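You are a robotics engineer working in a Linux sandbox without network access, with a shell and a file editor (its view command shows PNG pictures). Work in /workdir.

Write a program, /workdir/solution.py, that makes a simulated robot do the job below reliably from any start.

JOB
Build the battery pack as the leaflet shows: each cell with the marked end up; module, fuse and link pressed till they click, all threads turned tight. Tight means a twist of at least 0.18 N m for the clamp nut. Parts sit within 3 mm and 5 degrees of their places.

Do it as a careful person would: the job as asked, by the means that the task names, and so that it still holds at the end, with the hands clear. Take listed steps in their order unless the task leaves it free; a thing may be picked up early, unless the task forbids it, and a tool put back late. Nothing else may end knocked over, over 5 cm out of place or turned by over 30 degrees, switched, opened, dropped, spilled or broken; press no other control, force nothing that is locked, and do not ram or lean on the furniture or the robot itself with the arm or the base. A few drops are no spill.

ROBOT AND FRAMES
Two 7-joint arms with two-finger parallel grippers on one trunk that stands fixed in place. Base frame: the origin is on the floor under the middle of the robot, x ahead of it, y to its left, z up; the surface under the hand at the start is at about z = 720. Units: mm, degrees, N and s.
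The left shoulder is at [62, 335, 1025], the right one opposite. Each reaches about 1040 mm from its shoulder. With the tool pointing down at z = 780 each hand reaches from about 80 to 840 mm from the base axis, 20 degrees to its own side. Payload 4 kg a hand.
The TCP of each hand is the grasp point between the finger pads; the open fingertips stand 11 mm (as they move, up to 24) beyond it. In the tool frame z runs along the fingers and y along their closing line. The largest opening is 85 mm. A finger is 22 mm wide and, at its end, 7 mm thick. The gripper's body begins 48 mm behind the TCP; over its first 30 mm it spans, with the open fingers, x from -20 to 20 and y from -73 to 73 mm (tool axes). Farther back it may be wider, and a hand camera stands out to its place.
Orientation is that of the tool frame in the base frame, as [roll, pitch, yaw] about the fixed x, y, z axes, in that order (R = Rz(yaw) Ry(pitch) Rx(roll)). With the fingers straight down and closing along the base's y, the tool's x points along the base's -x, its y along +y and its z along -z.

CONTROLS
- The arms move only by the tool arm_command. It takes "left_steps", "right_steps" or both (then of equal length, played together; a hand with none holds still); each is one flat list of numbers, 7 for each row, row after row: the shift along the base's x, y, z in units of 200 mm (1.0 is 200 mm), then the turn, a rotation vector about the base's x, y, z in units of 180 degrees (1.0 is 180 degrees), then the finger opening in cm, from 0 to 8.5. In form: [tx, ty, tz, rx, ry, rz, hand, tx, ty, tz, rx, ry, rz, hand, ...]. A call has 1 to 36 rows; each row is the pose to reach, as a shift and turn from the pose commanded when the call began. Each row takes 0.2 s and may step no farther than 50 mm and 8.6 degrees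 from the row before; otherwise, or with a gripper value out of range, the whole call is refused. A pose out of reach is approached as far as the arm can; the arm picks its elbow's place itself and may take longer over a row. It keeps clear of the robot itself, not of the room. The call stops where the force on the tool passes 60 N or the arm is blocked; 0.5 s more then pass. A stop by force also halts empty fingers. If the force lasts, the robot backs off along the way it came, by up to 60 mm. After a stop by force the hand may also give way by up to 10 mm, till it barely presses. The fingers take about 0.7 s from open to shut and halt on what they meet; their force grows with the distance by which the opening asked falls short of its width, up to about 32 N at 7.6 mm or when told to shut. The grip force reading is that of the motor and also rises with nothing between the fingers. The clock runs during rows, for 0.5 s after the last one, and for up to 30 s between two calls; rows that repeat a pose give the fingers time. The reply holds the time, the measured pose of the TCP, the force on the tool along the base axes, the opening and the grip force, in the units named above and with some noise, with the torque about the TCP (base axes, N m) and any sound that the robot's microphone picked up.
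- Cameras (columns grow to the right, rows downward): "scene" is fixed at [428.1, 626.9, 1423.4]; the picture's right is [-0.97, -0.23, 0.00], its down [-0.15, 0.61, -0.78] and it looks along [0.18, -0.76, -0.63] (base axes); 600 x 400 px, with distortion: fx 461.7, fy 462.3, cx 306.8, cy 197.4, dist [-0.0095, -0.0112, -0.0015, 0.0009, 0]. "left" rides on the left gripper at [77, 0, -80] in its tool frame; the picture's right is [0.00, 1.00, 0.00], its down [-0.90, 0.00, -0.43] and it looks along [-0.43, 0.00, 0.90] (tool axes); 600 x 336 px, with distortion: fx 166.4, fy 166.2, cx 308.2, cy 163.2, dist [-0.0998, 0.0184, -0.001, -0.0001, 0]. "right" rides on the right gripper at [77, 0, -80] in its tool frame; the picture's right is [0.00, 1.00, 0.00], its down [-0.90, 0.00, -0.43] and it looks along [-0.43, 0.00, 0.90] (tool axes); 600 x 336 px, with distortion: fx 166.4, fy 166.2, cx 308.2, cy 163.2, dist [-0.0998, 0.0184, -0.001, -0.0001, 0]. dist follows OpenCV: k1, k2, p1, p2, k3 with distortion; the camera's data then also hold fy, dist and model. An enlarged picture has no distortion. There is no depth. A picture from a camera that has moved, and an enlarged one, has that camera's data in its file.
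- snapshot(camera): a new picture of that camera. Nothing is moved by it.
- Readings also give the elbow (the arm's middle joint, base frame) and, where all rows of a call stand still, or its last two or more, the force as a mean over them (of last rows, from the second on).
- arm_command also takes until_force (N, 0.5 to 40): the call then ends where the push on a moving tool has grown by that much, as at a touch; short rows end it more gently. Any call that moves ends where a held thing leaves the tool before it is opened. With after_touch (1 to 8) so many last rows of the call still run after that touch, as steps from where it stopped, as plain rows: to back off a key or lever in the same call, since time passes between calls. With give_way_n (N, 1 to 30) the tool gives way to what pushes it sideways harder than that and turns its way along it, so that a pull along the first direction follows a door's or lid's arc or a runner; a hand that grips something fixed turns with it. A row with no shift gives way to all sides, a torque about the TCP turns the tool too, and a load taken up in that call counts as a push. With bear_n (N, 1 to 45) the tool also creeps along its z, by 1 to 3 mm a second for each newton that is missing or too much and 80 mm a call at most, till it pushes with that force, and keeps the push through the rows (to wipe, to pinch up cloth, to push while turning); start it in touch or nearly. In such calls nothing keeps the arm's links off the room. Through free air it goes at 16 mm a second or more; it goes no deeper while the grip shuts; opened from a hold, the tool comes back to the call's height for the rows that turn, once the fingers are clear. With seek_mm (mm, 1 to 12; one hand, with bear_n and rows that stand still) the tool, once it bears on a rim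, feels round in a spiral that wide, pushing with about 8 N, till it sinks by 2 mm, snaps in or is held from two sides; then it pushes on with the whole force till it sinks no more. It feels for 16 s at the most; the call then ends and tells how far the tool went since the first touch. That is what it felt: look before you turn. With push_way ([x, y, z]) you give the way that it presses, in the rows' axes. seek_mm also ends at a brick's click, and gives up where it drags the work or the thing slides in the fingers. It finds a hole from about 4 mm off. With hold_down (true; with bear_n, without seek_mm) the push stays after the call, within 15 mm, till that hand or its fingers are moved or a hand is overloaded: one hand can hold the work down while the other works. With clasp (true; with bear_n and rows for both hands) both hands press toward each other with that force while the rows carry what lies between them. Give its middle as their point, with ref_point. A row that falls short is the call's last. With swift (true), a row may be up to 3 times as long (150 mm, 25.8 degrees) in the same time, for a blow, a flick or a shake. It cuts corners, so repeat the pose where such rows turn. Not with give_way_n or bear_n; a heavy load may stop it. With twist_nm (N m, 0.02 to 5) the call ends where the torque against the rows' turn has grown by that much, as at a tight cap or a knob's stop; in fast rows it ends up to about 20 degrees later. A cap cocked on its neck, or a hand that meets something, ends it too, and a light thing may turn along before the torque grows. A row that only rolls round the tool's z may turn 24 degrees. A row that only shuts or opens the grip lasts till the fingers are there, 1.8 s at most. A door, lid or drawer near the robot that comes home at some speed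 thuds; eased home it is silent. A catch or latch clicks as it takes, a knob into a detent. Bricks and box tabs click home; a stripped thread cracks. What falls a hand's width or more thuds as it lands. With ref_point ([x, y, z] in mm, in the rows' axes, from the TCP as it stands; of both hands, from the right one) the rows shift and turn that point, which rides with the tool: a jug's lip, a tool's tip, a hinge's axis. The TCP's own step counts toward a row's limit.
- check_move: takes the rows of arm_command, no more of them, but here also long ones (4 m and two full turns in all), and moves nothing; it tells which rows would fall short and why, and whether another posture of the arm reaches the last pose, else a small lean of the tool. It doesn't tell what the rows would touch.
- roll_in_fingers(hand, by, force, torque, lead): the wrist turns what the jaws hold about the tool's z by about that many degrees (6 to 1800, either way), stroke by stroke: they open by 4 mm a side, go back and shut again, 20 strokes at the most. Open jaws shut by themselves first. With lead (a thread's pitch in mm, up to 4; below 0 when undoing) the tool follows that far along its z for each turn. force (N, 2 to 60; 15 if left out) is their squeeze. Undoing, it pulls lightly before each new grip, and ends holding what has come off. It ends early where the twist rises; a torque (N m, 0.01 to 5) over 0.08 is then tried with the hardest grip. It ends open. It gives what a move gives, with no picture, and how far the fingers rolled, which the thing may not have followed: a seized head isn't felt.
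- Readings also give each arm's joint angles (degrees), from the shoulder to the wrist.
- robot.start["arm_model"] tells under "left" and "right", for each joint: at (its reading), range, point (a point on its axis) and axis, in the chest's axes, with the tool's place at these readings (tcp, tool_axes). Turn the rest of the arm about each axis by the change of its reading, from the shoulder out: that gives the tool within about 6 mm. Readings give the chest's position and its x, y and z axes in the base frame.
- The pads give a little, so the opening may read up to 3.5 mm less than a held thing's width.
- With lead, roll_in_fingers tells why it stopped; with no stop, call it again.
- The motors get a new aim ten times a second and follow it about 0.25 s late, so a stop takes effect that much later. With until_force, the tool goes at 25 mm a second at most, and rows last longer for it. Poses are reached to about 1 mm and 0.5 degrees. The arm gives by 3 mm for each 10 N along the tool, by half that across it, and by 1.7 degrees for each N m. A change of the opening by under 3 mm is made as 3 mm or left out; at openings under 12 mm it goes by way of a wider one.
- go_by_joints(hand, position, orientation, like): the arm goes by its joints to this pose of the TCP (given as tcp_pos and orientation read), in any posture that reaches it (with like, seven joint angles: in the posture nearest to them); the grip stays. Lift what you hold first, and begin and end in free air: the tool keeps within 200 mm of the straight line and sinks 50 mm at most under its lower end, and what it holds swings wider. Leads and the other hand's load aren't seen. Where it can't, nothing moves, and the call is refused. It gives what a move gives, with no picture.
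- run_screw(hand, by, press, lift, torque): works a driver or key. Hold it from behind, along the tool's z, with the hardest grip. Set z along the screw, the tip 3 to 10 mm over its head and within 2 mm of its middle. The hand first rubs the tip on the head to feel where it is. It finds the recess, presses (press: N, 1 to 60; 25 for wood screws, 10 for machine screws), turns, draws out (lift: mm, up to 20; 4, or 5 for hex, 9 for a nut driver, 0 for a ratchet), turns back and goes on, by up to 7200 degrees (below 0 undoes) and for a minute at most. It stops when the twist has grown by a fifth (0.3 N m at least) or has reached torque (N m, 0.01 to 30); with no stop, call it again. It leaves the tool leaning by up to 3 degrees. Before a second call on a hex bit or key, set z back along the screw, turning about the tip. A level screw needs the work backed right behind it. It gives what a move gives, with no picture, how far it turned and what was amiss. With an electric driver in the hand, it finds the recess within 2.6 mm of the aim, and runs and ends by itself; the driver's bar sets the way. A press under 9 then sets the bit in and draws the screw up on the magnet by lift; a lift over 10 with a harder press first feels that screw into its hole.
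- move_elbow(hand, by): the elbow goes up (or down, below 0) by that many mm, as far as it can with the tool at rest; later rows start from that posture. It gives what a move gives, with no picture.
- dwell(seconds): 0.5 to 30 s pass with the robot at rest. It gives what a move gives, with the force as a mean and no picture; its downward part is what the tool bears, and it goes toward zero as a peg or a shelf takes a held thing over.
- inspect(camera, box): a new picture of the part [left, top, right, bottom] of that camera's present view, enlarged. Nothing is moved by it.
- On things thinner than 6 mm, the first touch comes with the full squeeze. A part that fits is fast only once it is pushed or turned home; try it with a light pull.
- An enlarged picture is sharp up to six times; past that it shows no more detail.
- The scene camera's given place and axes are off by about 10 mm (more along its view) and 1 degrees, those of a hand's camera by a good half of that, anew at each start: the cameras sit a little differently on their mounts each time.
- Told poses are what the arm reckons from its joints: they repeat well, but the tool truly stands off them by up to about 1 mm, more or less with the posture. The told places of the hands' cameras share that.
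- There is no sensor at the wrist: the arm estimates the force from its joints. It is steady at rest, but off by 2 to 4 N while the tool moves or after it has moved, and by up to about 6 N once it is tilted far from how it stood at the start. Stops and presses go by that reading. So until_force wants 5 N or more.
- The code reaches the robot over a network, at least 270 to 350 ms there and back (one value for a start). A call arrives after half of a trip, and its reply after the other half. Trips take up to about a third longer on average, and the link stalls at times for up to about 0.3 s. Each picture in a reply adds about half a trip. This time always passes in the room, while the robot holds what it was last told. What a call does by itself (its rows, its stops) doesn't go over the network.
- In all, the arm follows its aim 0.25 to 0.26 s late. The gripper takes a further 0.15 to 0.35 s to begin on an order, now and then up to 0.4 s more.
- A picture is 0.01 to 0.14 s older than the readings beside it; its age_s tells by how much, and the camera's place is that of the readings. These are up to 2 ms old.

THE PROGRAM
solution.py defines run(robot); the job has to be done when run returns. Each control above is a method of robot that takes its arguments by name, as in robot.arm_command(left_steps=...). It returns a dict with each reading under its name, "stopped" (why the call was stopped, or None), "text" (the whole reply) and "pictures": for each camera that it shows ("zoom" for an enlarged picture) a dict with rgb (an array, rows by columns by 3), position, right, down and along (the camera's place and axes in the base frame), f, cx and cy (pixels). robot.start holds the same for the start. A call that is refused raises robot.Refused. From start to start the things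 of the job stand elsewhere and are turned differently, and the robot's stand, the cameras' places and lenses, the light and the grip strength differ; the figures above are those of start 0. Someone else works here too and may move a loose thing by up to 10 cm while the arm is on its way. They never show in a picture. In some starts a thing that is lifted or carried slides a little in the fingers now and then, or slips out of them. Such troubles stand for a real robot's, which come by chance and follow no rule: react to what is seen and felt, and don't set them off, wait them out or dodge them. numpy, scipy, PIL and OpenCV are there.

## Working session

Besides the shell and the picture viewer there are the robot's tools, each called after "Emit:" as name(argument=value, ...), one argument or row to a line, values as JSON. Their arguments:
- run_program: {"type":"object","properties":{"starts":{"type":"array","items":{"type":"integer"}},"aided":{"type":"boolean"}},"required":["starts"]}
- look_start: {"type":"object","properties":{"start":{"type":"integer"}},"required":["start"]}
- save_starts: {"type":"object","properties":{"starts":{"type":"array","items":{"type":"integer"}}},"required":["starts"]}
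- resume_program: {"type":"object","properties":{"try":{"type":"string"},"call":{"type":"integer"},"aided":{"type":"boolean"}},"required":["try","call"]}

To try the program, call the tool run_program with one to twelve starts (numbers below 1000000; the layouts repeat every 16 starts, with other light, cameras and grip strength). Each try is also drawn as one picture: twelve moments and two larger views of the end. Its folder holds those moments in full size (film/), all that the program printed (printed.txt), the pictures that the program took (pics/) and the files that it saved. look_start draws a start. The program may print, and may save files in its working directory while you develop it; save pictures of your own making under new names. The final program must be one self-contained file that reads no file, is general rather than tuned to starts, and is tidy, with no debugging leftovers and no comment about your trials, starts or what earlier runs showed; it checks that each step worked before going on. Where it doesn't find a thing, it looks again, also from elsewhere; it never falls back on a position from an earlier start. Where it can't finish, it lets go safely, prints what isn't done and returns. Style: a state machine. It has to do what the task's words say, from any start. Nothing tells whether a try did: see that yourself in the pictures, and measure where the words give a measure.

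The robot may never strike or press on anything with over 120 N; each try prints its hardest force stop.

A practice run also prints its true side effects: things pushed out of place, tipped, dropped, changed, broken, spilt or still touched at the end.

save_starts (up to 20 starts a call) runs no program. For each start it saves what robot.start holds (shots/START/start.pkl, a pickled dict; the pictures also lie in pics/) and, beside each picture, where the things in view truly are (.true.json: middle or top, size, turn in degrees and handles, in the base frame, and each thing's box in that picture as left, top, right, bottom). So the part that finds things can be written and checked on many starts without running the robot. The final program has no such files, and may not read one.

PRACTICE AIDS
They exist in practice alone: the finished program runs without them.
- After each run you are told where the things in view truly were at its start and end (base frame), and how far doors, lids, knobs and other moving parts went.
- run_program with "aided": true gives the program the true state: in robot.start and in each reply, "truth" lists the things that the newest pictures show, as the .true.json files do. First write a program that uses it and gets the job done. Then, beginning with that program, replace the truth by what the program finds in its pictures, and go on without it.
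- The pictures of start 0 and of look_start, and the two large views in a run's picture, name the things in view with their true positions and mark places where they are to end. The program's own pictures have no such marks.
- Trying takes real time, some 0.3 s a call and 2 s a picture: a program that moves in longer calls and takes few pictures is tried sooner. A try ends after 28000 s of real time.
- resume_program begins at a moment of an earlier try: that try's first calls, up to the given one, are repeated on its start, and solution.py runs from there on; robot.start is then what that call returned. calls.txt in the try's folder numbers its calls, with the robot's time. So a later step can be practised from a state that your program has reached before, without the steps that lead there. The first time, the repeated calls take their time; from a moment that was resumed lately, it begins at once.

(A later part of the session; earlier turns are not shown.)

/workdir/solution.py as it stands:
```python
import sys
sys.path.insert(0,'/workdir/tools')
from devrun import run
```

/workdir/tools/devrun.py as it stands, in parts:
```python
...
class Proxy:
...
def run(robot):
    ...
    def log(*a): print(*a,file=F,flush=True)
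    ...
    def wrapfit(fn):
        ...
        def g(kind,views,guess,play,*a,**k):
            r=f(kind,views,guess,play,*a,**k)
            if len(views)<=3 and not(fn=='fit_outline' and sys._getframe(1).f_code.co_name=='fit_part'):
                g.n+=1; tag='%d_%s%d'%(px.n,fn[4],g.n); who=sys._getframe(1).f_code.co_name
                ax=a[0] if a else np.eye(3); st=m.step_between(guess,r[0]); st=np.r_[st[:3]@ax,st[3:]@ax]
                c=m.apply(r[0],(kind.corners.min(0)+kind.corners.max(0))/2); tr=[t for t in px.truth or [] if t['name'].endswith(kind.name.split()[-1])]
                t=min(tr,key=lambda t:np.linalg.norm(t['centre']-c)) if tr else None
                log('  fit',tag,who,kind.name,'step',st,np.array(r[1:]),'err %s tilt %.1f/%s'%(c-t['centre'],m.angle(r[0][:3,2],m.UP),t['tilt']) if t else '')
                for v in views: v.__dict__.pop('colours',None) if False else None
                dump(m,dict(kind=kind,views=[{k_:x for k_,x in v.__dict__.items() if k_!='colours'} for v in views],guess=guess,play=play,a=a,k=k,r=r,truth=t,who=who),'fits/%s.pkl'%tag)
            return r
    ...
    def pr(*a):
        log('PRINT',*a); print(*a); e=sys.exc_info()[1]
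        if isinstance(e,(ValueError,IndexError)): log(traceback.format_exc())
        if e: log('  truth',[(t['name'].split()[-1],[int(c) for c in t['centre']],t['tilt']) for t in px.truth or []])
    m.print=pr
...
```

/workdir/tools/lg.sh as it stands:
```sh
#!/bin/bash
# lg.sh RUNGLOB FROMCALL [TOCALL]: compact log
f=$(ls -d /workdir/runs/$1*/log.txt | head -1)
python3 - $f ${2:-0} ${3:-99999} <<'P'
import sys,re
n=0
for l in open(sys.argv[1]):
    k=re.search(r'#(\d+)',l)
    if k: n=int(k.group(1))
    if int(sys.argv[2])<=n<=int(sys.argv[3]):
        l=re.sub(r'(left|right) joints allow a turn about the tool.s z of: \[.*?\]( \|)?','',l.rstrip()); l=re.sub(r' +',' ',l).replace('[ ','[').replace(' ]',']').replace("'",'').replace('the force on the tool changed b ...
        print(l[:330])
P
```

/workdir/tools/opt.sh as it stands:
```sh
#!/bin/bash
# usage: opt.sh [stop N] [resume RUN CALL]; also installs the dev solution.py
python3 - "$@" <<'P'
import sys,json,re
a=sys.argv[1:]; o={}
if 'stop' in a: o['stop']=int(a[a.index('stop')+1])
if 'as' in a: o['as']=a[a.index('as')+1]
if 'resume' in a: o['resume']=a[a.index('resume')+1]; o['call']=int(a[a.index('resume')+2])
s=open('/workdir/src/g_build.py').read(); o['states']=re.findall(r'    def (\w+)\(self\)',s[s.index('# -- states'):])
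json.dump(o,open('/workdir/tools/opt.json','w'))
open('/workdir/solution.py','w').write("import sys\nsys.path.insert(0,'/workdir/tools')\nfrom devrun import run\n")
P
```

```bash
cd /workdir; python3 - <<'P'
def sub(f,a,b,n=1):
    s=open(f).read(); assert a in s,(f,a); open(f,'w').write(s.replace(a,b) if n==0 else s.replace(a,b,n))
f='/workdir/tools/devrun.py'
sub(f,"ax=a[0] if a else np.eye(3)","ax=a[0] if a and fn=='fit_outline' else np.eye(3)")
sub(f,"log(traceback.format_exc())\n        if e","log(traceback.format_exc()); b.setbacks=99\n        if e")
P
tools/lg.sh 025_start3 546 680 | cut -c1-230 | grep -v "w85.0"; ls runs/025_start3/ck
```

```text
CHOOSE #546 t0
PRESS_HOME #546 t0
 #548 t1525 r p[552.7 -56.6 884.5] w0.0 F[2 -2 2] j[22 -17 65 -38]
 label (8, array([2.19, -0.56, -0.4 , -0.19]))
 #551 t1528 r p[594.8 -57.5 834.] w0.0 F[1 -1 2] j[17 -15 63 -24]
 #552 t1530 r p[594.9 -56.8 795.8] w0.0 F[2 0 2] j[16 -16 58 -23]
 #553 t1533 r {uf8} p[594.6 -57.2 774.4] w0.0 F[-2 -1 9] j[16 -16 56 -23]
 #554 t1536 r {bear_n: 20} p[594.7 -57.1 774.3] w0.0 F[-6 -4 20] j[16 -16 56 -23]
 #555 t1540 r {bear_n: 32} p[594.9 -57.1 774.3] w0.0 F[-10 -6 31] j[16 -16 56 -23]
 #556 t1544 r {bear_n: 45} p[595. -57.2 774.2] w0.0 F[-15 -9 46] j[16 -16 56 -23]
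 #557 t1547 r p[594.9 -57.4 807.7] w0.0 F[1 -2 1] j[16 -15 59 -24]
CHOOSE #557 t1547
PRESS_HOME #557 t1547
 #559 t1550 r p[546.9 -123.4 897.2] w0.0 F[3 -1 0] j[17 -12 62 -20]
 label (8, array([-0.36, 0.2 , -0.24, -0.05]))
 #562 t1553 r p[586.7 -123.4 847.] w0.0 F[1 -1 3] j[16 -13 59 -18]
 #563 t1554 r p[586.1 -123. 812.5] w0.0 F[2 -1 2] j[15 -14 55 -18]
 #564 t1558 r {uf8} p[586.9 -122.9 787.6] w0.0 F[0 0 3] j[14 -14 52 -18] STOP12: TOUCH
 #565 t1562 r {bear_n: 20} p[587.3 -123. 787.4] w0.0 F[-4 -2 20] j[14 -14 52 -17]
 #566 t1566 r {bear_n: 32} p[587.6 -122.7 787.6] w0.0 F[-9 -3 32] j[14 -14 52 -17]
 #567 t1570 r {bear_n: 45} p[588.1 -122.5 787.5] w0.0 F[-12 -6 45] j[14 -14 52 -18]
 #568 t1572 r p[586.4 -123.3 821.3] w0.0 F[2 -2 1] j[15 -13 56 -19]
CHOOSE #568 t1572
EXAMINE #568 t1572
PRINT Setback in examine: matmul: Input operand 1 does not have enough dimensions (has 0, gufunc core with signature (n?,k),(k,m?)->(n?,m?) requires 1)
Traceback (most recent call last):
 File "cur.py", line 1407, in run
 state = state()
 File "/workdir/tools/devrun.py", line 103, in w
 return f(self)
 File "cur.py", line 1630, in examine
 part.pose = settled(part.kind, self.confirm(part, views, part.pose, resting_play(part.kind, part.pose), 4))
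 ~~~~~~~~~~~~^^^^^^^^^^^^^^^^^^^^^^^^^^^^^^^^^^^^^^^^^^^^^^^^^^^^^^^^^^^^^^^
 File "cur.py", line 1477, in confirm
 pose, score, share = fit_part(part.kind, views, guess, play, reach)
 ~~~~~~~~^^^^^^^^^^^^^^^^^^^^^^^^^^^^^^^^^^^^^^
 File "/workdir/tools/devrun.py", line 70, in g
 ax=a[0] if a else np.eye(3); st=m.step_between(guess,r[0]); st=np.r_[st[:3]@ax,st[3:]@ax]
 ~~~~~~^~~
ValueError: matmul: Input operand 1 does not have enough dimensions (has 0, gufunc core with signature (n?,k),(k,m?)->(n?,m?) requires 1)

 truth [(cradle, [615, -114, 765], 0), (cell, [630, -152, 764], 180), (cell, [624, -200, 764], 180), (cell, [627, -176, 764], 0), (cell, [636, -104, 764], 180), (cell, [639, -81, 764], 0), (cell, [642, -57, 764], 180), (cell, [645
RECOVER #574 t1586
 #576 t1590 l p[401.3 519.7 1021.] w33.9 F[0 -2 1] j[-70 26 76 152]
 #577 t1591 l p[401.2 519.6 1021.] w33.9 F[0 -2 1] j[-70 26 76 152]
UNFOLD #579 t1594
 #580 t1597 l go_by_joints{position: [480, 330, 1040]} p[480.3 330.1 1040.3] w33.9 F[-1 0 -1] j[-28 9 76 132]
SURVEY #581 t1601
 label (16, array([0.34, -0.13, 0.07, -0.25]))
CHOOSE #636 t1676
EXAMINE #636 t1676
PRINT Setback in examine: matmul: Input operand 1 does not have enough dimensions (has 0, gufunc core with signature (n?,k),(k,m?)->(n?,m?) requires 1)
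Traceback (most recent call last):
 File "cur.py", line 1407, in run
 state = state()
 File "/workdir/tools/devrun.py", line 103, in w
 return f(self)
 File "cur.py", line 1630, in examine
 part.pose = settled(part.kind, self.confirm(part, views, part.pose, resting_play(part.kind, part.pose), 4))
 ~~~~~~~~~~~~^^^^^^^^^^^^^^^^^^^^^^^^^^^^^^^^^^^^^^^^^^^^^^^^^^^^^^^^^^^^^^^
 File "cur.py", line 1477, in confirm
 pose, score, share = fit_part(part.kind, views, guess, play, reach)
 ~~~~~~~~^^^^^^^^^^^^^^^^^^^^^^^^^^^^^^^^^^^^^^
 File "/workdir/tools/devrun.py", line 70, in g
 ax=a[0] if a else np.eye(3); st=m.step_between(guess,r[0]); st=np.r_[st[:3]@ax,st[3:]@ax]
 ~~~~~~^~~
ValueError: matmul: Input operand 1 does not have enough dimensions (has 0, gufunc core with signature (n?,k),(k,m?)->(n?,m?) requires 1)

 truth [(cradle, [615, -114, 765], 0), (cell, [630, -152, 764], 180), (cell, [624, -200, 764], 180), (cell, [627, -176, 764], 0), (cell, [636, -104, 764], 180), (cell, [639, -81, 764], 0), (cell, [642, -57, 764], 180), (cell, [645
RECOVER #642 t1691
UNFOLD #646 t1696
SURVEY #648 t1703
 label (16, array([0.04, 0.39, 0.07, 0.01]))
546.pkl
557.pkl
568.pkl
574.pkl
636.pkl
642.pkl
715.pkl
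721.pkl
795.pkl
801.pkl
874.pkl
880.pkl
953.pkl
959.pkl
```

```bash
cd /workdir; tools/opt.sh resume 025_start3 568
```

```text
(no output)
```

Emit:
resume_program(
  try="025_start3",
  call=568,
  aided=true,
)

```text
start 3: the program ran to its end; ended at 1838 s after 135 calls; force stops 0; side effects: none; picture: runs/026_start3/film.png
truly, at the start (base frame, mm): pack cradle middle [667.0, -118.0, 765.0], turned -94.0 degrees; pack cell middle [515.0, 192.0, 752.0], turned 98.0 degrees; pack cell middle [720.0, 234.0, 752.0], turned 165.0 degrees; pack cell middle [615.0, 173.0, 758.0], turned -90.0 degrees; pack cell middle [665.0, 173.0, 758.0], turned -90.0 degrees; pack cell middle [560.0, 204.0, 752.0], turned -67.0 degrees; pack cell middle [665.0, 127.0, 758.0], turned -90.0 degrees; pack cell middle [599.0, 39.0, 752.0], turned 169.0 degrees; pack cell middle [729.0, 66.0, 752.0], turned -22.0 degrees; cell clamp middle [585.0, -100.0, 726.0], turned -90.0 degrees; contact strip middle [514.0, -54.0, 738.0], turned 77.0 degrees; clamp nut middle [538.0, -366.0, 727.0], turned 120.0 degrees; clamp nut middle [732.0, -376.0, 727.0], turned 13.0 degrees; guard module middle [517.0, -296.0, 729.0], turned -166.0 degrees; pack fuse middle [580.0, -298.0, 724.0], turned 38.0 degrees; arming link middle [716.0, -488.0, 726.0], turned 43.0 degrees
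truly, at the end (base frame, mm): pack cradle middle [615.0, -113.0, 765.0], turned -97.0 degrees; pack cell middle [631.0, -151.0, 764.0], turned 109.0 degrees; pack cell middle [625.0, -199.0, 764.0], turned -9.0 degrees; pack cell middle [628.0, -175.0, 764.0], turned -156.0 degrees; pack cell middle [637.0, -103.0, 764.0], turned -112.0 degrees; pack cell middle [639.0, -80.0, 764.0], turned 17.0 degrees; pack cell middle [642.0, -56.0, 764.0], turned -51.0 degrees; pack cell middle [645.0, -32.0, 764.0], turned 173.0 degrees; pack cell middle [634.0, -127.0, 764.0], turned -60.0 degrees; cell clamp middle [635.0, -115.0, 793.0], turned -97.0 degrees; contact strip middle [635.0, -115.0, 805.0], turned -97.0 degrees; clamp nut middle [622.0, -221.0, 810.0], turned -50.0 degrees; clamp nut middle [648.0, -9.0, 810.0], turned 31.0 degrees; guard module middle [596.0, -50.0, 742.0], turned -97.0 degrees; pack fuse middle [587.0, -122.0, 749.0], turned 83.0 degrees; arming link middle [579.0, -184.0, 750.0], turned 83.0 degrees
Setback in fetch: the fingers shut to 0 mm, not to 22 mm
The battery pack is built.
```

```bash
cd /workdir; tools/lg.sh 026_start3 568 | cut -c1-230 | grep -v "w85.0"
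```

```text
CHOOSE #568 t0
EXAMINE #568 t0
 fit 574_p1 confirm link step [-1.22 -0.37 -0. 0. -0. 4.04] [0.93 0.97] err [-0.31 -0.21 0.03] tilt 90.0/90
CHOOSE #574 t1586
FETCH #574 t1586 link>[509.23 -94.56] [719.17 -491.8 726.] r+0/-45:0.3 r+0/-150:0.0
 #576 t1596 r p[720. -493.1 804.7] w31.1 F[2 -2 1] j[-24 22 75 139]
 fit 577_p2 confirm link step [-0.16 -0.05 -0. -0. -0. 0.06] [0.91 0.94] err [-0.47 -0.26 -0.] tilt 90.0/90
 #578 t1597 r p[720.4 -493.6 790.7] w31.1 F[1 -2 2] j[-23 22 73 139]
 #579 t1600 r {uf8} p[720.6 -492.8 744.4] w31.1 F[2 -1 2] j[-23 23 68 138]
 #580 t1601 r p[720.5 -492.7 744.7] w0.0 F[1 -2 2] j[-23 23 68 138]
 #581 t1603 r p[720.5 -492.7 744.7] w30.8 F[1 -2 2] j[-23 23 68 138]
PRINT Setback in fetch: the fingers shut to 0 mm, not to 22 mm
 truth [(cradle, [615, -114, 765], 0), (cell, [630, -152, 764], 180), (cell, [624, -200, 764], 180), (cell, [627, -176, 764], 0), (cell, [636, -104, 764], 180), (cell, [639, -81, 764], 0), (cell, [642, -57, 764], 180), (cell, [645
RECOVER #581 t1603
 #582 t1607 r p[720.2 -492.6 877.8] w30.8 F[0 -1 1] j[-24 21 84 140]
 #583 t1609 l p[401.2 519.7 1021.2] w33.9 F[-2 -1 0] j[-70 26 76 152]
 #584 t1610 l p[401.1 519.7 1021.2] w33.9 F[-2 -1 0] j[-70 26 76 152]
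 #585 t1611 r p[719.9 -492.2 899.4] w30.8 F[1 -1 0] j[-24 21 87 141]
 #586 t1614 r p[520.5 -493. 999.9] w30.8 F[0 -1 0] j[-30 15 74 141]
UNFOLD #586 t1614
 #587 t1617 l go_by_joints{position: [480, 330, 1040]} p[480.2 330.1 1040.2] w33.9 F[-1 0 0] j[-28 9 76 132]
 #588 t1620 r go_by_joints{position: [480, -330, 1040]} p[480.1 -330.2 1039.9] w30.8 F[1 -1 0] j[-29 9 76 132]
SURVEY #588 t1620
 #590 t1623 r p[399.7 -520.8 1018.9] w30.8 F[2 -1 1] j[-23 6 70 173]
 label (16, array([0.6 , 0.09, 0.05, -0.26]))
CHOOSE #643 t1696
EXAMINE #643 t1696
 fit 649_p3 confirm link step [-1.56 0.63 -0.04 0. 0. 1.] [0.92 0.83] err [-0.03 0.11 0.01] tilt 90.0/90
CHOOSE #649 t1714
FETCH #649 t1714 link>[495. 69.22] [637.52 -526.41 726.] r+0/135:0.0 r+0/-120:0.0
 #651 t1722 r p[638.6 -527. 805.] w30.8 F[1 0 2] j[24 -22 62 -11]
 fit 652_p4 confirm link step [0.16 -0.95 0. -0. 0. -0.28] [0.91 0.89] err [0.15 -0.82 0.] tilt 90.0/90
 #653 t1723 r p[638.8 -527.9 791.4] w30.8 F[1 0 2] j[24 -23 61 -12]
 #654 t1726 r {uf8} p[638.5 -527.7 745.4] w30.8 F[2 -1 3] j[24 -25 56 -10]
 #655 t1728 r p[638.4 -527.8 745.4] w22.0 F[2 -1 3] j[24 -25 56 -10]
 #656 t1730 r p[638.9 -528.1 806.4] w22.0 F[2 0 2] j[25 -23 62 -11]
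SET_DOWN #656 t1730
 #658 t1735 r p[495.9 71. 856.5] w22.0 F[1 -2 3] j[0 0 64 18]
 fit 659_o1 check_hold link step [-0.68 0. -0.22 0. 0.01 -0.] [0.83] err [1.2 -0.77 0.23] tilt 89.9/90
 #660 t1737 r p[495.7 70.8 785.1] w22.0 F[2 -1 2] j[0 0 55 18]
 #661 t1740 r {uf6} p[496.1 71.1 745.3] w22.0 F[1 -2 3] j[0 0 51 18] STOP10: TOUCH
 #662 t1742 r p[496.1 71.1 745.3] w30.8 F[1 -2 2] j[0 0 51 18]
 #663 t1744 r p[495.8 70.7 805.5] w30.8 F[2 -1 2] j[-1 0 57 18]
CHOOSE #663 t1744
FETCH #663 t1744 link>link [495. 69.22 726.] l-55/60:0.1 l-55/-6:2.4
 #665 t1750 r p[399.7 -520.2 1019.4] w30.8 F[1 0 2] j[-52 17 73 162]
 #667 t1755 l p[500.9 79.5 805.8] w30.8 F[-1 -1 3] j[-34 -20 65 126]
 fit 668_p5 confirm link step [0.74 -0.02 -0. -0. 0. 0.09] [0.96 0.92] err [0.25 -1.13 -0.] tilt 90.0/90
 #669 t1757 l p[501.8 79.3 790.9] w30.8 F[0 0 1] j[-34 -20 64 126]
 #670 t1760 l {uf8} p[501.5 79.9 745.6] w30.8 F[0 -1 2] j[-33 -19 62 128]
 #671 t1761 l p[501.5 79.9 746.] w22.0 F[0 -1 2] j[-33 -19 62 128]
 #672 t1763 l p[501.4 79.9 806.2] w22.0 F[0 -1 -1] j[-33 -21 66 126]
INSERT #672 t1763
 #674 t1768 l p[561.4 -143.8 865.9] w22.0 F[1 0 1] j[10 34 33 107]
 label (12, array([-0.62, 0.21, -0.16, 0.07]))
 fit 676_o2 check_hold link step [-1.35 -0.01 -1.18 0. -0. -0.] [0.81] err [-1.46 -0.15 -0.87] tilt 0.2/0
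 #678 t1772 l p[559.8 -183.4 863.8] w22.0 F[1 1 2] j[9 33 38 107]
 #679 t1773 l p[559.7 -183.3 820.3] w22.0 F[0 1 2] j[10 34 33 103]
 #680 t1776 l {uf8} p[560.4 -183.2 777.] w22.0 F[0 0 0] j[12 35 29 100]
 #681 t1778 l {uf9} p[560.2 -184. 775.3] w22.0 F[2 -1 2] j[13 36 29 99] STOP7: TOUCH
 #682 t1781 l {bear_n: 9} p[560.7 -184. 775.1] w22.0 F[0 1 9] j[13 36 29 98]
 #683 t1788 l {bear_n: 9, seek_mm: 4} p[558.4 -180.7 767.7] w22.0 F[0 0 3] j[13 37 25 98] the left tool went since the first touch: [-2.3, 3.3, -7.5] | STOP2: it sank and bears again, or is held from two sides
PRESS #683 t1788
 #684 t1791 l {bear_n: 18} p[558.1 -181.4 767.1] w22.0 F[-4 6 17] j[14 37 25 96]
 #685 t1794 l {bear_n: 28} p[558.1 -181.5 766.7] w22.0 F[-9 9 28] j[14 38 24 96]
RELEASE #685 t1794
 #686 t1796 l p[558.3 -181.4 767.1] w28.0 F[0 1 2] j[14 38 24 95]
 #687 t1799 l p[558.6 -180.9 807.7] w28.0 F[0 -1 0] j[10 37 29 100]
 fit 688_p6 release link step [1.35 0.03 0.02 -89.22 11.68 -2.29] [0.96 0.7] err [-1.59 -5.02 4.38] tilt 91.3/0
CHOOSE #688 t1799
PRESS_HOME #688 t1799
 #690 t1806 l p[400.2 520.2 1021.3] w28.0 F[0 -1 1] j[-15 4 71 175]
 #692 t1812 r p[536.7 -183.3 897.6] w0.0 F[2 -1 2] j[-11 8 58 -30]
 label (8, array([2.36, -1.04, -0.16, 0.06]))
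 #695 t1816 r p[579. -184.7 847.5] w0.0 F[2 -2 2] j[-12 10 55 -30]
 #696 t1817 r p[579.2 -184.9 812.5] w0.0 F[2 -1 2] j[-11 10 50 -30]
 #697 t1820 r {uf8} p[579.1 -184.3 790.1] w0.0 F[1 -1 2] j[-10 10 48 -30] STOP12: TOUCH
 #698 t1824 r {bear_n: 20} p[579.5 -184.2 789.7] w0.0 F[-3 -2 20] j[-10 10 47 -30]
 #699 t1828 r {bear_n: 32} p[579.4 -184.1 788.5] w0.0 F[-8 -4 32] j[-10 10 47 -30] heard: snap
 tq [0.39, 0.78, 0.18] [(cradle, [615, -113, 765], -97.0), (clamp, [635, -115, 793], 0), (strip, [635, -115, 805], 0), (nut, [622, -222, 810], 0), (nut, [648, -9, 810], 0), (module, [596, -50, 742], 0), (fuse, [587, -122, 749], 0)
 #701 t1831 r p[578.7 -184.3 831.2] w0.0 F[2 -1 2] j[-11 9 53 -30]
CHOOSE #701 t1831
FINISH #701 t1831
 #703 t1838 r p[400.3 -520.7 1019.5] w0.0 F[3 -1 2] j[-61 21 74 158]
PRINT The battery pack is built.
END t1838 []
```

View /workdir/runs/026_start3/film.png

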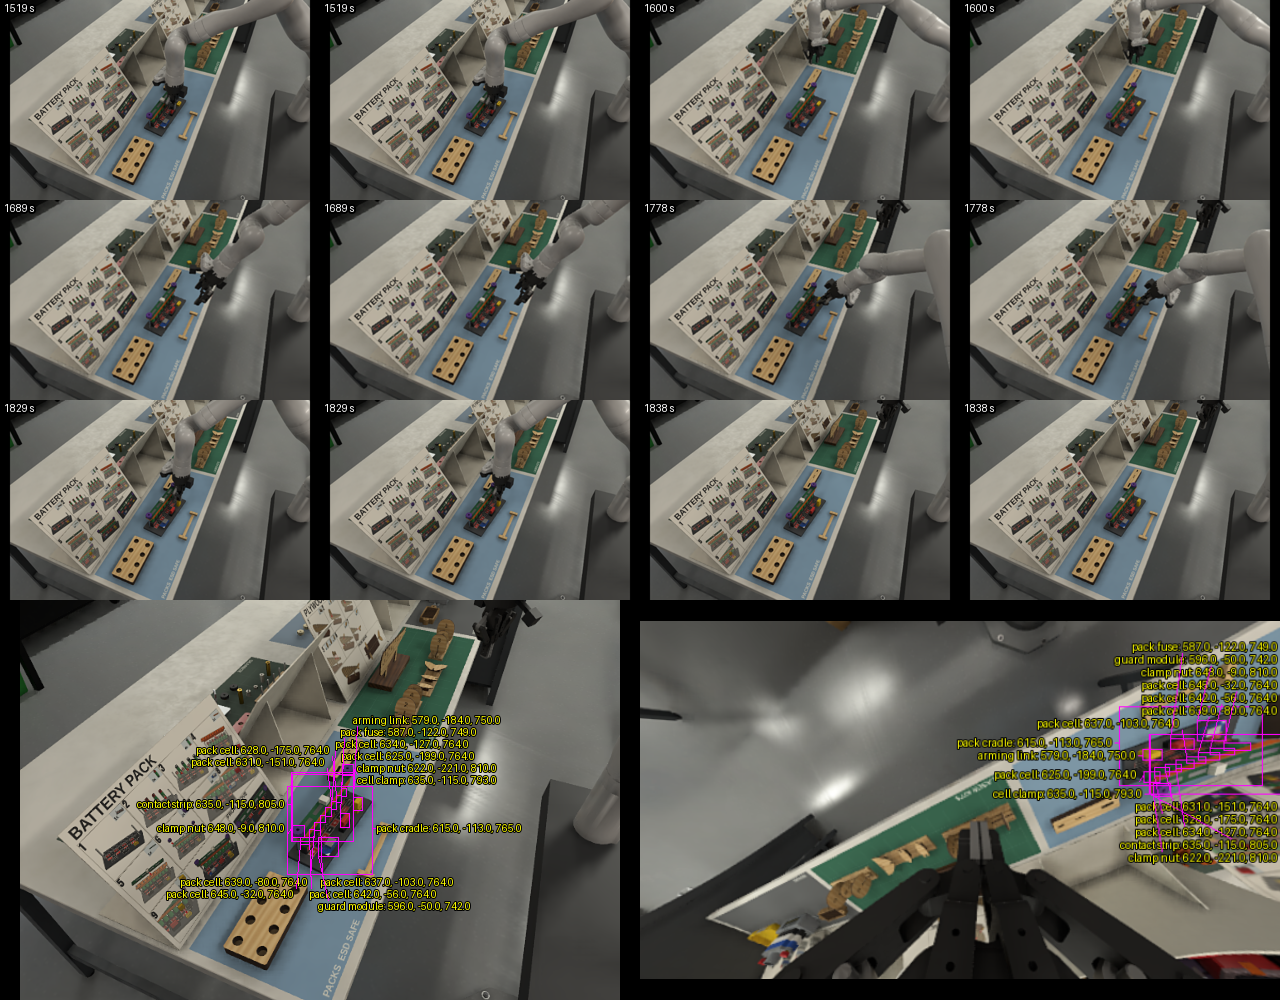

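Emit:
run_program(
  starts=[320,321,322,324,325,327,328,330,331,333],
  aided=true,
)

```text
start 320: the program ran to its end; ended at 2039 s after 806 calls; force stops 0; side effects: none; picture: runs/027_start320/film.png
truly, at the start (base frame, mm): pack cradle middle [727.0, -100.0, 765.0], turned -95.0 degrees; pack cell middle [618.0, 236.0, 752.0], turned 120.0 degrees; pack cell middle [771.0, 178.0, 752.0], turned -130.0 degrees; pack cell middle [546.0, 215.0, 752.0], turned -146.0 degrees; pack cell middle [715.0, 173.0, 758.0], turned -90.0 degrees; pack cell middle [613.0, 99.0, 752.0], turned 98.0 degrees; pack cell middle [715.0, 127.0, 758.0], turned -90.0 degrees; pack cell middle [588.0, 152.0, 752.0], turned -79.0 degrees; pack cell middle [772.0, 80.0, 752.0], turned 18.0 degrees; cell clamp middle [635.0, -100.0, 726.0], turned -90.0 degrees; contact strip middle [593.0, -80.0, 733.0], turned 90.0 degrees; clamp nut middle [545.0, -262.0, 727.0], turned -126.0 degrees; clamp nut middle [649.0, -423.0, 727.0], turned -107.0 degrees; guard module middle [774.0, -475.0, 729.0], turned 175.0 degrees; pack fuse middle [648.0, -316.0, 724.0], turned 73.0 degrees; arming link middle [578.0, -448.0, 726.0], turned 50.0 degrees
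truly, at the end (base frame, mm): pack cradle middle [624.0, -71.0, 765.0], turned -105.0 degrees; pack cell middle [652.0, -41.0, 764.0], turned 33.0 degrees; pack cell middle [634.0, -111.0, 764.0], turned -170.0 degrees; pack cell middle [640.0, -88.0, 764.0], turned -92.0 degrees; pack cell middle [646.0, -64.0, 764.0], turned -84.0 degrees; pack cell middle [664.0, 5.0, 764.0], turned 153.0 degrees; pack cell middle [658.0, -18.0, 764.0], turned -85.0 degrees; pack cell middle [628.0, -134.0, 764.0], turned -167.0 degrees; pack cell middle [622.0, -157.0, 764.0], turned 146.0 degrees; cell clamp middle [643.0, -76.0, 793.0], turned -105.0 degrees; contact strip middle [643.0, -76.0, 805.0], turned 75.0 degrees; clamp nut middle [670.0, 28.0, 810.0], turned -92.0 degrees; clamp nut middle [617.0, -179.0, 810.0], turned -159.0 degrees; guard module middle [613.0, -6.0, 742.0], turned -105.0 degrees; pack fuse middle [595.0, -75.0, 749.0], turned 75.0 degrees; arming link middle [579.0, -137.0, 750.0], turned 76.0 degrees
Setback in insert: the guard module stopped 6.0 mm over its seat
Setback in insert: the guard module stopped 5.9 mm over its seat
Setback in fetch: the fingers shut to 0 mm, not to 22 mm
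The battery pack is built.

start 321: the program ran to its end; ended at 1571 s after 585 calls; force stops 0; side effects: none; picture: runs/027_start321/film.png
truly, at the start (base frame, mm): pack cradle middle [697.0, -71.0, 765.0], turned -88.0 degrees; pack cell middle [526.0, 252.0, 752.0], turned 63.0 degrees; pack cell middle [719.0, 263.0, 752.0], turned 41.0 degrees; pack cell middle [494.0, 183.0, 752.0], turned 112.0 degrees; pack cell middle [665.0, 223.0, 758.0], turned -90.0 degrees; pack cell middle [538.0, 159.0, 752.0], turned 21.0 degrees; pack cell middle [665.0, 177.0, 758.0], turned -90.0 degrees; pack cell middle [542.0, -205.0, 752.0], turned -18.0 degrees; pack cell middle [715.0, 158.0, 752.0], turned 10.0 degrees; cell clamp middle [585.0, -50.0, 726.0], turned -90.0 degrees; contact strip middle [542.0, 14.0, 738.0], turned 105.0 degrees; clamp nut middle [722.0, -289.0, 727.0], turned 66.0 degrees; clamp nut middle [496.0, -230.0, 727.0], turned -17.0 degrees; guard module middle [587.0, -384.0, 729.0], turned 176.0 degrees; pack fuse middle [598.0, -206.0, 724.0], turned -23.0 degrees; arming link middle [491.0, -164.0, 726.0], turned 31.0 degrees
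truly, at the end (base frame, mm): pack cradle middle [653.0, -49.0, 765.0], turned -88.0 degrees; pack cell middle [675.0, -108.0, 764.0], turned 101.0 degrees; pack cell middle [674.0, -85.0, 764.0], turned 35.0 degrees; pack cell middle [671.0, -12.0, 764.0], turned -8.0 degrees; pack cell middle [671.0, 12.0, 764.0], turned -124.0 degrees; pack cell middle [673.0, -60.0, 764.0], turned -37.0 degrees; pack cell middle [672.0, -37.0, 764.0], turned 138.0 degrees; pack cell middle [670.0, 35.0, 764.0], turned -23.0 degrees; pack cell middle [676.0, -132.0, 764.0], turned 167.0 degrees; cell clamp middle [672.0, -48.0, 793.0], turned -88.0 degrees; contact strip middle [673.0, -48.0, 805.0], turned 92.0 degrees; clamp nut middle [669.0, 58.0, 810.0], turned 139.0 degrees; clamp nut middle [677.0, -156.0, 810.0], turned 149.0 degrees; guard module middle [623.0, 10.0, 742.0], turned -88.0 degrees; pack fuse middle [626.0, -62.0, 750.0], turned 92.0 degrees; arming link middle [629.0, -125.0, 750.0], turned 92.0 degrees
The battery pack is built.

start 322: the program ran to its end; ended at 2222 s after 950 calls; force stops 0; side effects: none; picture: runs/027_start322/film.png
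truly, at the start (base frame, mm): pack cradle middle [740.0, 0.0, 765.0], turned -90.0 degrees; pack cell middle [635.0, 364.0, 752.0], turned 20.0 degrees; pack cell middle [775.0, 344.0, 752.0], turned 59.0 degrees; pack cell middle [561.0, 203.0, 752.0], turned 141.0 degrees; pack cell middle [715.0, 273.0, 758.0], turned -90.0 degrees; pack cell middle [603.0, 262.0, 752.0], turned -129.0 degrees; pack cell middle [715.0, 227.0, 758.0], turned -90.0 degrees; pack cell middle [568.0, 160.0, 752.0], turned 141.0 degrees; pack cell middle [773.0, 165.0, 752.0], turned -95.0 degrees; cell clamp middle [650.0, -5.0, 726.0], turned -95.0 degrees; contact strip middle [547.0, 7.0, 738.0], turned -86.0 degrees; clamp nut middle [626.0, -210.0, 727.0], turned -107.0 degrees; clamp nut middle [533.0, -215.0, 727.0], turned 153.0 degrees; guard module middle [628.0, -338.0, 729.0], turned -96.0 degrees; pack fuse middle [702.0, -377.0, 724.0], turned -12.0 degrees; arming link middle [765.0, -219.0, 726.0], turned 128.0 degrees
truly, at the end (base frame, mm): pack cradle middle [671.0, -9.0, 765.0], turned -96.0 degrees; pack cell middle [694.0, 24.0, 764.0], turned 45.0 degrees; pack cell middle [687.0, -47.0, 764.0], turned 43.0 degrees; pack cell middle [684.0, -71.0, 764.0], turned -154.0 degrees; pack cell middle [696.0, 48.0, 764.0], turned 135.0 degrees; pack cell middle [689.0, -23.0, 764.0], turned 163.0 degrees; pack cell middle [692.0, 1.0, 764.0], turned -126.0 degrees; pack cell middle [699.0, 72.0, 764.0], turned 118.0 degrees; pack cell middle [682.0, -95.0, 764.0], turned -175.0 degrees; cell clamp middle [690.0, -12.0, 793.0], turned -96.0 degrees; contact strip middle [690.0, -11.0, 805.0], turned -96.0 degrees; clamp nut middle [680.0, -118.0, 810.0],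 turned -106.0 degrees; clamp nut middle [701.0, 95.0, 810.0], turned -71.0 degrees; guard module middle [650.0, 53.0, 742.0], turned -96.0 degrees; pack fuse middle [642.0, -18.0, 749.0], turned 84.0 degrees; arming link middle [636.0, -81.0, 750.0], turned 84.0 degrees
Setback in press_home: the fuse does not click home
Setback in press_home: the fuse does not click home
Setback in press_home: the fuse does not click home
Setback in press_home: the fuse does not click home
The battery pack is built.

start 324: the program ran to its end; ended at 2567 s after 1140 calls; force stops 0; side effects: none; picture: runs/027_start324/film.png
truly, at the start (base frame, mm): pack cradle middle [745.0, -1.0, 765.0], turned -91.0 degrees; pack cell middle [540.0, 303.0, 752.0], turned 74.0 degrees; pack cell middle [771.0, 337.0, 752.0], turned -174.0 degrees; pack cell middle [585.0, 274.0, 752.0], turned -71.0 degrees; pack cell middle [710.0, 276.0, 758.0], turned -89.0 degrees; pack cell middle [549.0, 175.0, 752.0], turned 116.0 degrees; pack cell middle [711.0, 230.0, 758.0], turned -89.0 degrees; pack cell middle [608.0, 182.0, 752.0], turned 132.0 degrees; pack cell middle [774.0, 187.0, 752.0], turned -109.0 degrees; cell clamp middle [638.0, -4.0, 726.0], turned -89.0 degrees; contact strip middle [579.0, -6.0, 738.0], turned -111.0 degrees; clamp nut middle [592.0, -296.0, 727.0], turned 87.0 degrees; clamp nut middle [608.0, -234.0, 727.0], turned 50.0 degrees; guard module middle [735.0, -429.0, 729.0], turned -82.0 degrees; pack fuse middle [551.0, -205.0, 724.0], turned 128.0 degrees; arming link middle [701.0, -427.0, 726.0], turned 91.0 degrees
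truly, at the end (base frame, mm): pack cradle middle [679.0, -2.0, 765.0], turned -89.0 degrees; pack cell middle [699.0, -13.0, 764.0], turned -179.0 degrees; pack cell middle [700.0, -38.0, 764.0], turned -80.0 degrees; pack cell middle [698.0, 34.0, 764.0], turned 7.0 degrees; pack cell middle [698.0, 58.0, 764.0], turned 140.0 degrees; pack cell middle [697.0, 83.0, 764.0], turned 104.0 degrees; pack cell middle [699.0, 10.0, 764.0], turned -118.0 degrees; pack cell middle [700.0, -62.0, 764.0], turned 71.0 degrees; pack cell middle [701.0, -86.0, 764.0], turned -118.0 degrees; cell clamp middle [699.0, -2.0, 793.0], turned -89.0 degrees; contact strip middle [699.0, -1.0, 805.0], turned -89.0 degrees; clamp nut middle [701.0, -108.0, 810.0], turned -165.0 degrees; clamp nut middle [697.0, 106.0, 810.0], turned -91.0 degrees; guard module middle [651.0, 57.0, 744.0], turned -89.0 degrees; pack fuse middle [652.0, -14.0, 749.0], turned 91.0 degrees; arming link middle [670.0, -82.0, 742.0], turned 89.0 degrees
Setback in press_home: the fingertips did not come down where they should
Setback in press_home: the link does not click home
Setback in press_home: the link does not click home
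Setback in press_home: the link does not click home
Setback in press_home: the fingertips did not come down where they should
Setback in press_home: the fingertips did not come down where they should
Setback in press_home: the link does not click home
Not done: link

start 325: the program ran to its end; ended at 2350 s after 1071 calls; force stops 0; side effects: none; picture: runs/027_start325/film.png
truly, at the start (base frame, mm): pack cradle middle [730.0, -120.0, 765.0], turned -92.0 degrees; pack cell middle [610.0, 246.0, 752.0], turned -156.0 degrees; pack cell middle [772.0, 192.0, 752.0], turned -142.0 degrees; pack cell middle [542.0, 169.0, 752.0], turned 173.0 degrees; pack cell middle [715.0, 173.0, 758.0], turned -90.0 degrees; pack cell middle [597.0, 120.0, 752.0], turned -107.0 degrees; pack cell middle [715.0, 127.0, 758.0], turned -90.0 degrees; pack cell middle [554.0, 113.0, 752.0], turned 100.0 degrees; pack cell middle [776.0, 41.0, 752.0], turned 161.0 degrees; cell clamp middle [635.0, -100.0, 726.0], turned -90.0 degrees; contact strip middle [594.0, -105.0, 738.0], turned 79.0 degrees; clamp nut middle [666.0, -376.0, 727.0], turned -127.0 degrees; clamp nut middle [511.0, -99.0, 727.0], turned -130.0 degrees; guard module middle [539.0, -393.0, 729.0], turned -80.0 degrees; pack fuse middle [596.0, -314.0, 724.0], turned 71.0 degrees; arming link middle [633.0, -261.0, 726.0], turned 109.0 degrees
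truly, at the end (base frame, mm): pack cradle middle [633.0, -75.0, 765.0], turned -100.0 degrees; pack cell middle [639.0, -161.0, 764.0], turned 160.0 degrees; pack cell middle [647.0, -114.0, 764.0], turned -124.0 degrees; pack cell middle [643.0, -138.0, 764.0], turned 106.0 degrees; pack cell middle [655.0, -67.0, 764.0], turned -70.0 degrees; pack cell middle [659.0, -43.0, 764.0], turned -148.0 degrees; pack cell middle [663.0, -19.0, 764.0], turned -69.0 degrees; pack cell middle [667.0, 4.0, 764.0], turned 74.0 degrees; pack cell middle [651.0, -90.0, 764.0], turned 151.0 degrees; cell clamp middle [653.0, -79.0, 793.0], turned -100.0 degrees; contact strip middle [653.0, -78.0, 805.0], turned -100.0 degrees; clamp nut middle [671.0, 27.0, 810.0], turned -136.0 degrees; clamp nut middle [635.0, -184.0, 810.0], turned -8.0 degrees; guard module middle [617.0, -11.0, 742.0], turned -100.0 degrees; pack fuse middle [624.0, -79.0, 742.0], turned 80.0 degrees; arming link middle [633.0, -261.0, 726.0], turned 109.0 degrees
Setback in fetch: the right arm was held up: stopped in row 5 (right hand): the held thing left the tool; the commanded pose is now the measured one
Setback in hand_over: the left arm was held up: stopped in row 16 (left hand): the held thing left the tool; the commanded pose is now the measured one
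Setback in press_home: the fingertips did not come down where they should
Setback in press_home: the fuse does not click home
Setback in press_home: the fingertips did not come down where they should
Setback in press_home: the fingertips did not come down where they should
Setback in press_home: the fingertips did not come down where they should
Not done: fuse, link

start 327: the program ran to its end; ended at 2384 s after 1043 calls; force stops 0; side effects: none; picture: runs/027_start327/film.png
truly, at the start (base frame, mm): pack cradle middle [744.0, -9.0, 765.0], turned -94.0 degrees; pack cell middle [596.0, 329.0, 752.0], turned 41.0 degrees; pack cell middle [770.0, 339.0, 752.0], turned -51.0 degrees; pack cell middle [563.0, 245.0, 752.0], turned -36.0 degrees; pack cell middle [714.0, 275.0, 758.0], turned -87.0 degrees; pack cell middle [666.0, 226.0, 758.0], turned -87.0 degrees; pack cell middle [716.0, 229.0, 758.0], turned -87.0 degrees; pack cell middle [604.0, 199.0, 752.0], turned 72.0 degrees; pack cell middle [779.0, 168.0, 752.0], turned 29.0 degrees; cell clamp middle [659.0, -32.0, 726.0], turned -90.0 degrees; contact strip middle [570.0, 32.0, 739.0], turned -73.0 degrees; clamp nut middle [646.0, -351.0, 727.0], turned 134.0 degrees; clamp nut middle [623.0, -259.0, 727.0], turned 149.0 degrees; guard module middle [622.0, -197.0, 729.0], turned 3.0 degrees; pack fuse middle [553.0, -219.0, 724.0], turned -42.0 degrees; arming link middle [597.0, -120.0, 726.0], turned 55.0 degrees
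truly, at the end (base frame, mm): pack cradle middle [676.0, 13.0, 765.0], turned -95.0 degrees; pack cell middle [695.0, -1.0, 764.0], turned -42.0 degrees; pack cell middle [692.0, -25.0, 764.0], turned -179.0 degrees; pack cell middle [699.0, 47.0, 764.0], turned 44.0 degrees; pack cell middle [701.0, 71.0, 764.0], turned 145.0 degrees; pack cell middle [690.0, -49.0, 764.0], turned -138.0 degrees; pack cell middle [697.0, 23.0, 764.0], turned 6.0 degrees; pack cell middle [704.0, 95.0, 764.0], turned 48.0 degrees; pack cell middle [688.0, -73.0, 764.0], turned 51.0 degrees; cell clamp middle [695.0, 11.0, 793.0], turned -95.0 degrees; contact strip middle [695.0, 11.0, 805.0], turned -95.0 degrees; clamp nut middle [706.0, 117.0, 810.0], turned 14.0 degrees; clamp nut middle [686.0, -96.0, 810.0], turned 118.0 degrees; guard module middle [654.0, 75.0, 742.0], turned -96.0 degrees; pack fuse middle [648.0, 4.0, 749.0], turned 85.0 degrees; arming link middle [665.0, -66.0, 747.0], turned 73.0 degrees
Setback in insert: the cell 4 (minus up) stopped 4.7 mm over its seat
Setback in insert: the cell 4 (minus up) stopped 9.8 mm over its seat
Setback in press_home: the fingertips did not come down where they should
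Setback in press_home: the fingertips did not come down where they should
Setback in press_home: the link does not click home
Setback in press_home: the fingertips did not come down where they should
Setback in press_home: the link does not click home
Not done: link

start 328: the program ran to its end; ended at 1792 s after 710 calls; force stops 0; side effects: none; picture: runs/027_start328/film.png
truly, at the start (base frame, mm): pack cradle middle [731.0, -66.0, 765.0], turned -94.0 degrees; pack cell middle [532.0, 197.0, 752.0], turned -81.0 degrees; pack cell middle [786.0, 285.0, 752.0], turned -58.0 degrees; pack cell middle [606.0, 108.0, 752.0], turned -164.0 degrees; pack cell middle [715.0, 223.0, 758.0], turned -90.0 degrees; pack cell middle [559.0, 121.0, 752.0], turned -33.0 degrees; pack cell middle [715.0, 177.0, 758.0], turned -90.0 degrees; pack cell middle [598.0, 200.0, 752.0], turned 78.0 degrees; pack cell middle [778.0, 84.0, 752.0], turned -69.0 degrees; cell clamp middle [635.0, -50.0, 726.0], turned -90.0 degrees; contact strip middle [544.0, -245.0, 728.0], turned -81.0 degrees; clamp nut middle [517.0, 4.0, 727.0], turned -50.0 degrees; clamp nut middle [660.0, -365.0, 727.0], turned 93.0 degrees; guard module middle [771.0, -323.0, 729.0], turned -164.0 degrees; pack fuse middle [651.0, -239.0, 724.0], turned -102.0 degrees; arming link middle [723.0, -428.0, 726.0], turned -166.0 degrees
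truly, at the end (base frame, mm): pack cradle middle [651.0, -47.0, 765.0], turned -93.0 degrees; pack cell middle [667.0, -108.0, 764.0], turned -41.0 degrees; pack cell middle [668.0, -84.0, 764.0], turned 176.0 degrees; pack cell middle [670.0, -60.0, 764.0], turned 177.0 degrees; pack cell middle [671.0, -36.0, 764.0], turned -52.0 degrees; pack cell middle [676.0, 36.0, 764.0], turned -49.0 degrees; pack cell middle [675.0, 11.0, 764.0], turned -61.0 degrees; pack cell middle [673.0, -12.0, 764.0], turned 165.0 degrees; pack cell middle [666.0, -132.0, 764.0], turned 128.0 degrees; cell clamp middle [670.0, -48.0, 793.0], turned -94.0 degrees; contact strip middle [671.0, -48.0, 805.0], turned -94.0 degrees; clamp nut middle [664.0, -155.0, 810.0], turned -113.0 degrees; clamp nut middle [677.0, 59.0, 810.0], turned 92.0 degrees; guard module middle [628.0, 14.0, 742.0], turned -93.0 degrees; pack fuse middle [623.0, -58.0, 749.0], turned 87.0 degrees; arming link middle [619.0, -120.0, 750.0], turned 87.0 degrees
Setback in insert: the contact strip stopped 4.1 mm over its seat
Setback in insert: the contact strip stopped 4.4 mm over its seat
The battery pack is built.

start 330: the program ran to its end; ended at 653 s after 335 calls; force stops 0; side effects: bp strip is still touched; picture: runs/027_start330/film.png
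truly, at the start (base frame, mm): pack cradle middle [733.0, 40.0, 765.0], turned -94.0 degrees; pack cell middle [575.0, 354.0, 752.0], turned 25.0 degrees; pack cell middle [743.0, 394.0, 752.0], turned 56.0 degrees; pack cell middle [618.0, 324.0, 752.0], turned 49.0 degrees; pack cell middle [715.0, 323.0, 758.0], turned -90.0 degrees; pack cell middle [588.0, 224.0, 752.0], turned 161.0 degrees; pack cell middle [715.0, 277.0, 758.0], turned -90.0 degrees; pack cell middle [633.0, 171.0, 752.0], turned -65.0 degrees; pack cell middle [772.0, 256.0, 752.0], turned -163.0 degrees; cell clamp middle [631.0, -1.0, 726.0], turned 82.0 degrees; contact strip middle [619.0, -7.0, 738.0], turned -100.0 degrees; clamp nut middle [671.0, -200.0, 727.0], turned 85.0 degrees; clamp nut middle [776.0, -230.0, 727.0], turned -102.0 degrees; guard module middle [527.0, -162.0, 729.0], turned 60.0 degrees; pack fuse middle [620.0, -161.0, 724.0], turned -129.0 degrees; arming link middle [631.0, -304.0, 726.0], turned 171.0 degrees
truly, at the end (base frame, mm): pack cradle middle [731.0, 42.0, 765.0], turned -94.0 degrees; pack cell middle [753.0, 77.0, 764.0], turned 81.0 degrees; pack cell middle [749.0, 4.0, 764.0], turned 75.0 degrees; pack cell middle [747.0, -20.0, 764.0], turned -14.0 degrees; pack cell middle [752.0, 52.0, 764.0], turned 132.0 degrees; pack cell middle [750.0, 29.0, 764.0], turned -128.0 degrees; pack cell middle [755.0, 100.0, 764.0], turned 141.0 degrees; pack cell middle [757.0, 124.0, 764.0], turned -84.0 degrees; pack cell middle [745.0, -43.0, 764.0], turned -63.0 degrees; cell clamp middle [615.0, 290.0, 728.0], turned 92.0 degrees; contact strip middle [603.0, 281.0, 738.0], turned -90.0 degrees; clamp nut middle [671.0, -200.0, 727.0], turned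 85.0 degrees; clamp nut middle [776.0, -230.0, 727.0], turned -102.0 degrees; guard module middle [527.0, -162.0, 729.0], turned 60.0 degrees; pack fuse middle [620.0, -161.0, 724.0], turned -129.0 degrees; arming link middle [631.0, -304.0, 726.0], turned 171.0 degrees
Setback in set_down: the contact strip came down on something
Setback in set_down: the contact strip came down on something
Setback in set_down: the contact strip came down on something
Setback in set_down: the contact strip came down on something
Setback in set_down: the contact strip came down on something
Setback in set_down: the contact strip came down on something
Setback in set_down: the contact strip came down on something
Not done: clamp, contact strip, right nut, left nut, guard module, fuse, link

start 331: the program ran to its end; ended at 1692 s after 628 calls; force stops 0; side effects: none; picture: runs/027_start331/film.png
truly, at the start (base frame, mm): pack cradle middle [684.0, -115.0, 765.0], turned -91.0 degrees; pack cell middle [492.0, 239.0, 752.0], turned 3.0 degrees; pack cell middle [714.0, 145.0, 752.0], turned 162.0 degrees; pack cell middle [503.0, 158.0, 752.0], turned -17.0 degrees; pack cell middle [665.0, 173.0, 758.0], turned -90.0 degrees; pack cell middle [541.0, 129.0, 752.0], turned 161.0 degrees; pack cell middle [665.0, 127.0, 758.0], turned -90.0 degrees; pack cell middle [585.0, 18.0, 752.0], turned -48.0 degrees; pack cell middle [710.0, 49.0, 752.0], turned -95.0 degrees; cell clamp middle [593.0, -156.0, 726.0], turned -82.0 degrees; contact strip middle [544.0, -134.0, 734.0], turned -86.0 degrees; clamp nut middle [494.0, -429.0, 727.0], turned -172.0 degrees; clamp nut middle [514.0, 29.0, 727.0], turned -13.0 degrees; guard module middle [478.0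, -268.0, 729.0], turned -78.0 degrees; pack fuse middle [585.0, -385.0, 724.0], turned 52.0 degrees; arming link middle [595.0, -448.0, 726.0], turned -29.0 degrees
truly, at the end (base frame, mm): pack cradle middle [636.0, -96.0, 765.0], turned -98.0 degrees; pack cell middle [651.0, -134.0, 764.0], turned -41.0 degrees; pack cell middle [644.0, -182.0, 764.0], turned 7.0 degrees; pack cell middle [648.0, -158.0, 764.0], turned -114.0 degrees; pack cell middle [658.0, -87.0, 764.0], turned -22.0 degrees; pack cell middle [661.0, -63.0, 764.0], turned 118.0 degrees; pack cell middle [665.0, -39.0, 764.0], turned -51.0 degrees; pack cell middle [668.0, -16.0, 764.0], turned -58.0 degrees; pack cell middle [655.0, -111.0, 764.0], turned -122.0 degrees; cell clamp middle [656.0, -99.0, 793.0], turned -98.0 degrees; contact strip middle [656.0, -99.0, 805.0], turned -98.0 degrees; clamp nut middle [671.0, 7.0, 810.0], turned 12.0 degrees; clamp nut middle [641.0, -205.0, 810.0], turned -101.0 degrees; guard module middle [618.0, -32.0, 742.0], turned -98.0 degrees; pack fuse middle [608.0, -104.0, 749.0], turned 82.0 degrees; arming link middle [599.0, -166.0, 750.0], turned 82.0 degrees
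Setback in insert: the contact strip stopped 3.8 mm over its seat
The battery pack is built.

start 333: the program ran to its end; ended at 1596 s after 888 calls; force stops 0; side effects: none; picture: runs/027_start333/film.png
truly, at the start (base frame, mm): pack cradle middle [742.0, 93.0, 765.0], turned -90.0 degrees; pack cell middle [659.0, 439.0, 758.0], turned -89.0 degrees; pack cell middle [782.0, 401.0, 752.0], turned 174.0 degrees; pack cell middle [660.0, 393.0, 758.0], turned -89.0 degrees; pack cell middle [710.0, 394.0, 758.0], turned -89.0 degrees; pack cell middle [661.0, 347.0, 758.0], turned -89.0 degrees; pack cell middle [711.0, 348.0, 758.0], turned -89.0 degrees; pack cell middle [667.0, 239.0, 752.0], turned 62.0 degrees; pack cell middle [777.0, 315.0, 752.0], turned 16.0 degrees; cell clamp middle [612.0, 101.0, 726.0], turned -95.0 degrees; contact strip middle [573.0, 352.0, 728.0], turned 72.0 degrees; clamp nut middle [565.0, -216.0, 727.0], turned -169.0 degrees; clamp nut middle [625.0, -108.0, 727.0], turned 26.0 degrees; guard module middle [567.0, 24.0, 729.0], turned 32.0 degrees; pack fuse middle [757.0, -320.0, 724.0], turned -57.0 degrees; arming link middle [639.0, -202.0, 726.0], turned -153.0 degrees
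truly, at the end (base frame, mm): pack cradle middle [746.0, 97.0, 765.0], turned -90.0 degrees; pack cell middle [766.0, 133.0, 764.0], turned -162.0 degrees; pack cell middle [766.0, 13.0, 764.0], turned -114.0 degrees; pack cell middle [766.0, 181.0, 764.0], turned 17.0 degrees; pack cell middle [766.0, 157.0, 764.0], turned 151.0 degrees; pack cell middle [766.0, 85.0, 764.0], turned -60.0 degrees; pack cell middle [766.0, 109.0, 764.0], turned 121.0 degrees; pack cell middle [766.0, 37.0, 764.0], turned 92.0 degrees; pack cell middle [766.0, 61.0, 764.0], turned 89.0 degrees; cell clamp middle [766.0, 97.0, 793.0], turned -90.0 degrees; contact strip middle [767.0, 98.0, 806.0], turned -90.0 degrees; clamp nut middle [565.0, -216.0, 727.0], turned -169.0 degrees; clamp nut middle [562.0, -117.0, 727.0], turned -79.0 degrees; guard module middle [567.0, 24.0, 729.0], turned 32.0 degrees; pack fuse middle [757.0, -320.0, 724.0], turned -57.0 degrees; arming link middle [639.0, -202.0, 726.0], turned -153.0 degrees
Setback in choose: no way was found to hold the nut
Setback in choose: no way was found to hold the nut
Setback in choose: no way was found to hold the nut
Setback in choose: no way was found to hold the nut
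Setback in choose: no way was found to hold the nut
Setback in choose: no way was found to hold the nut
Setback in draw_cradle: the fingers shut to 0 mm, not to 36 mm
Not done: right nut, left nut, guard module, fuse, link
```

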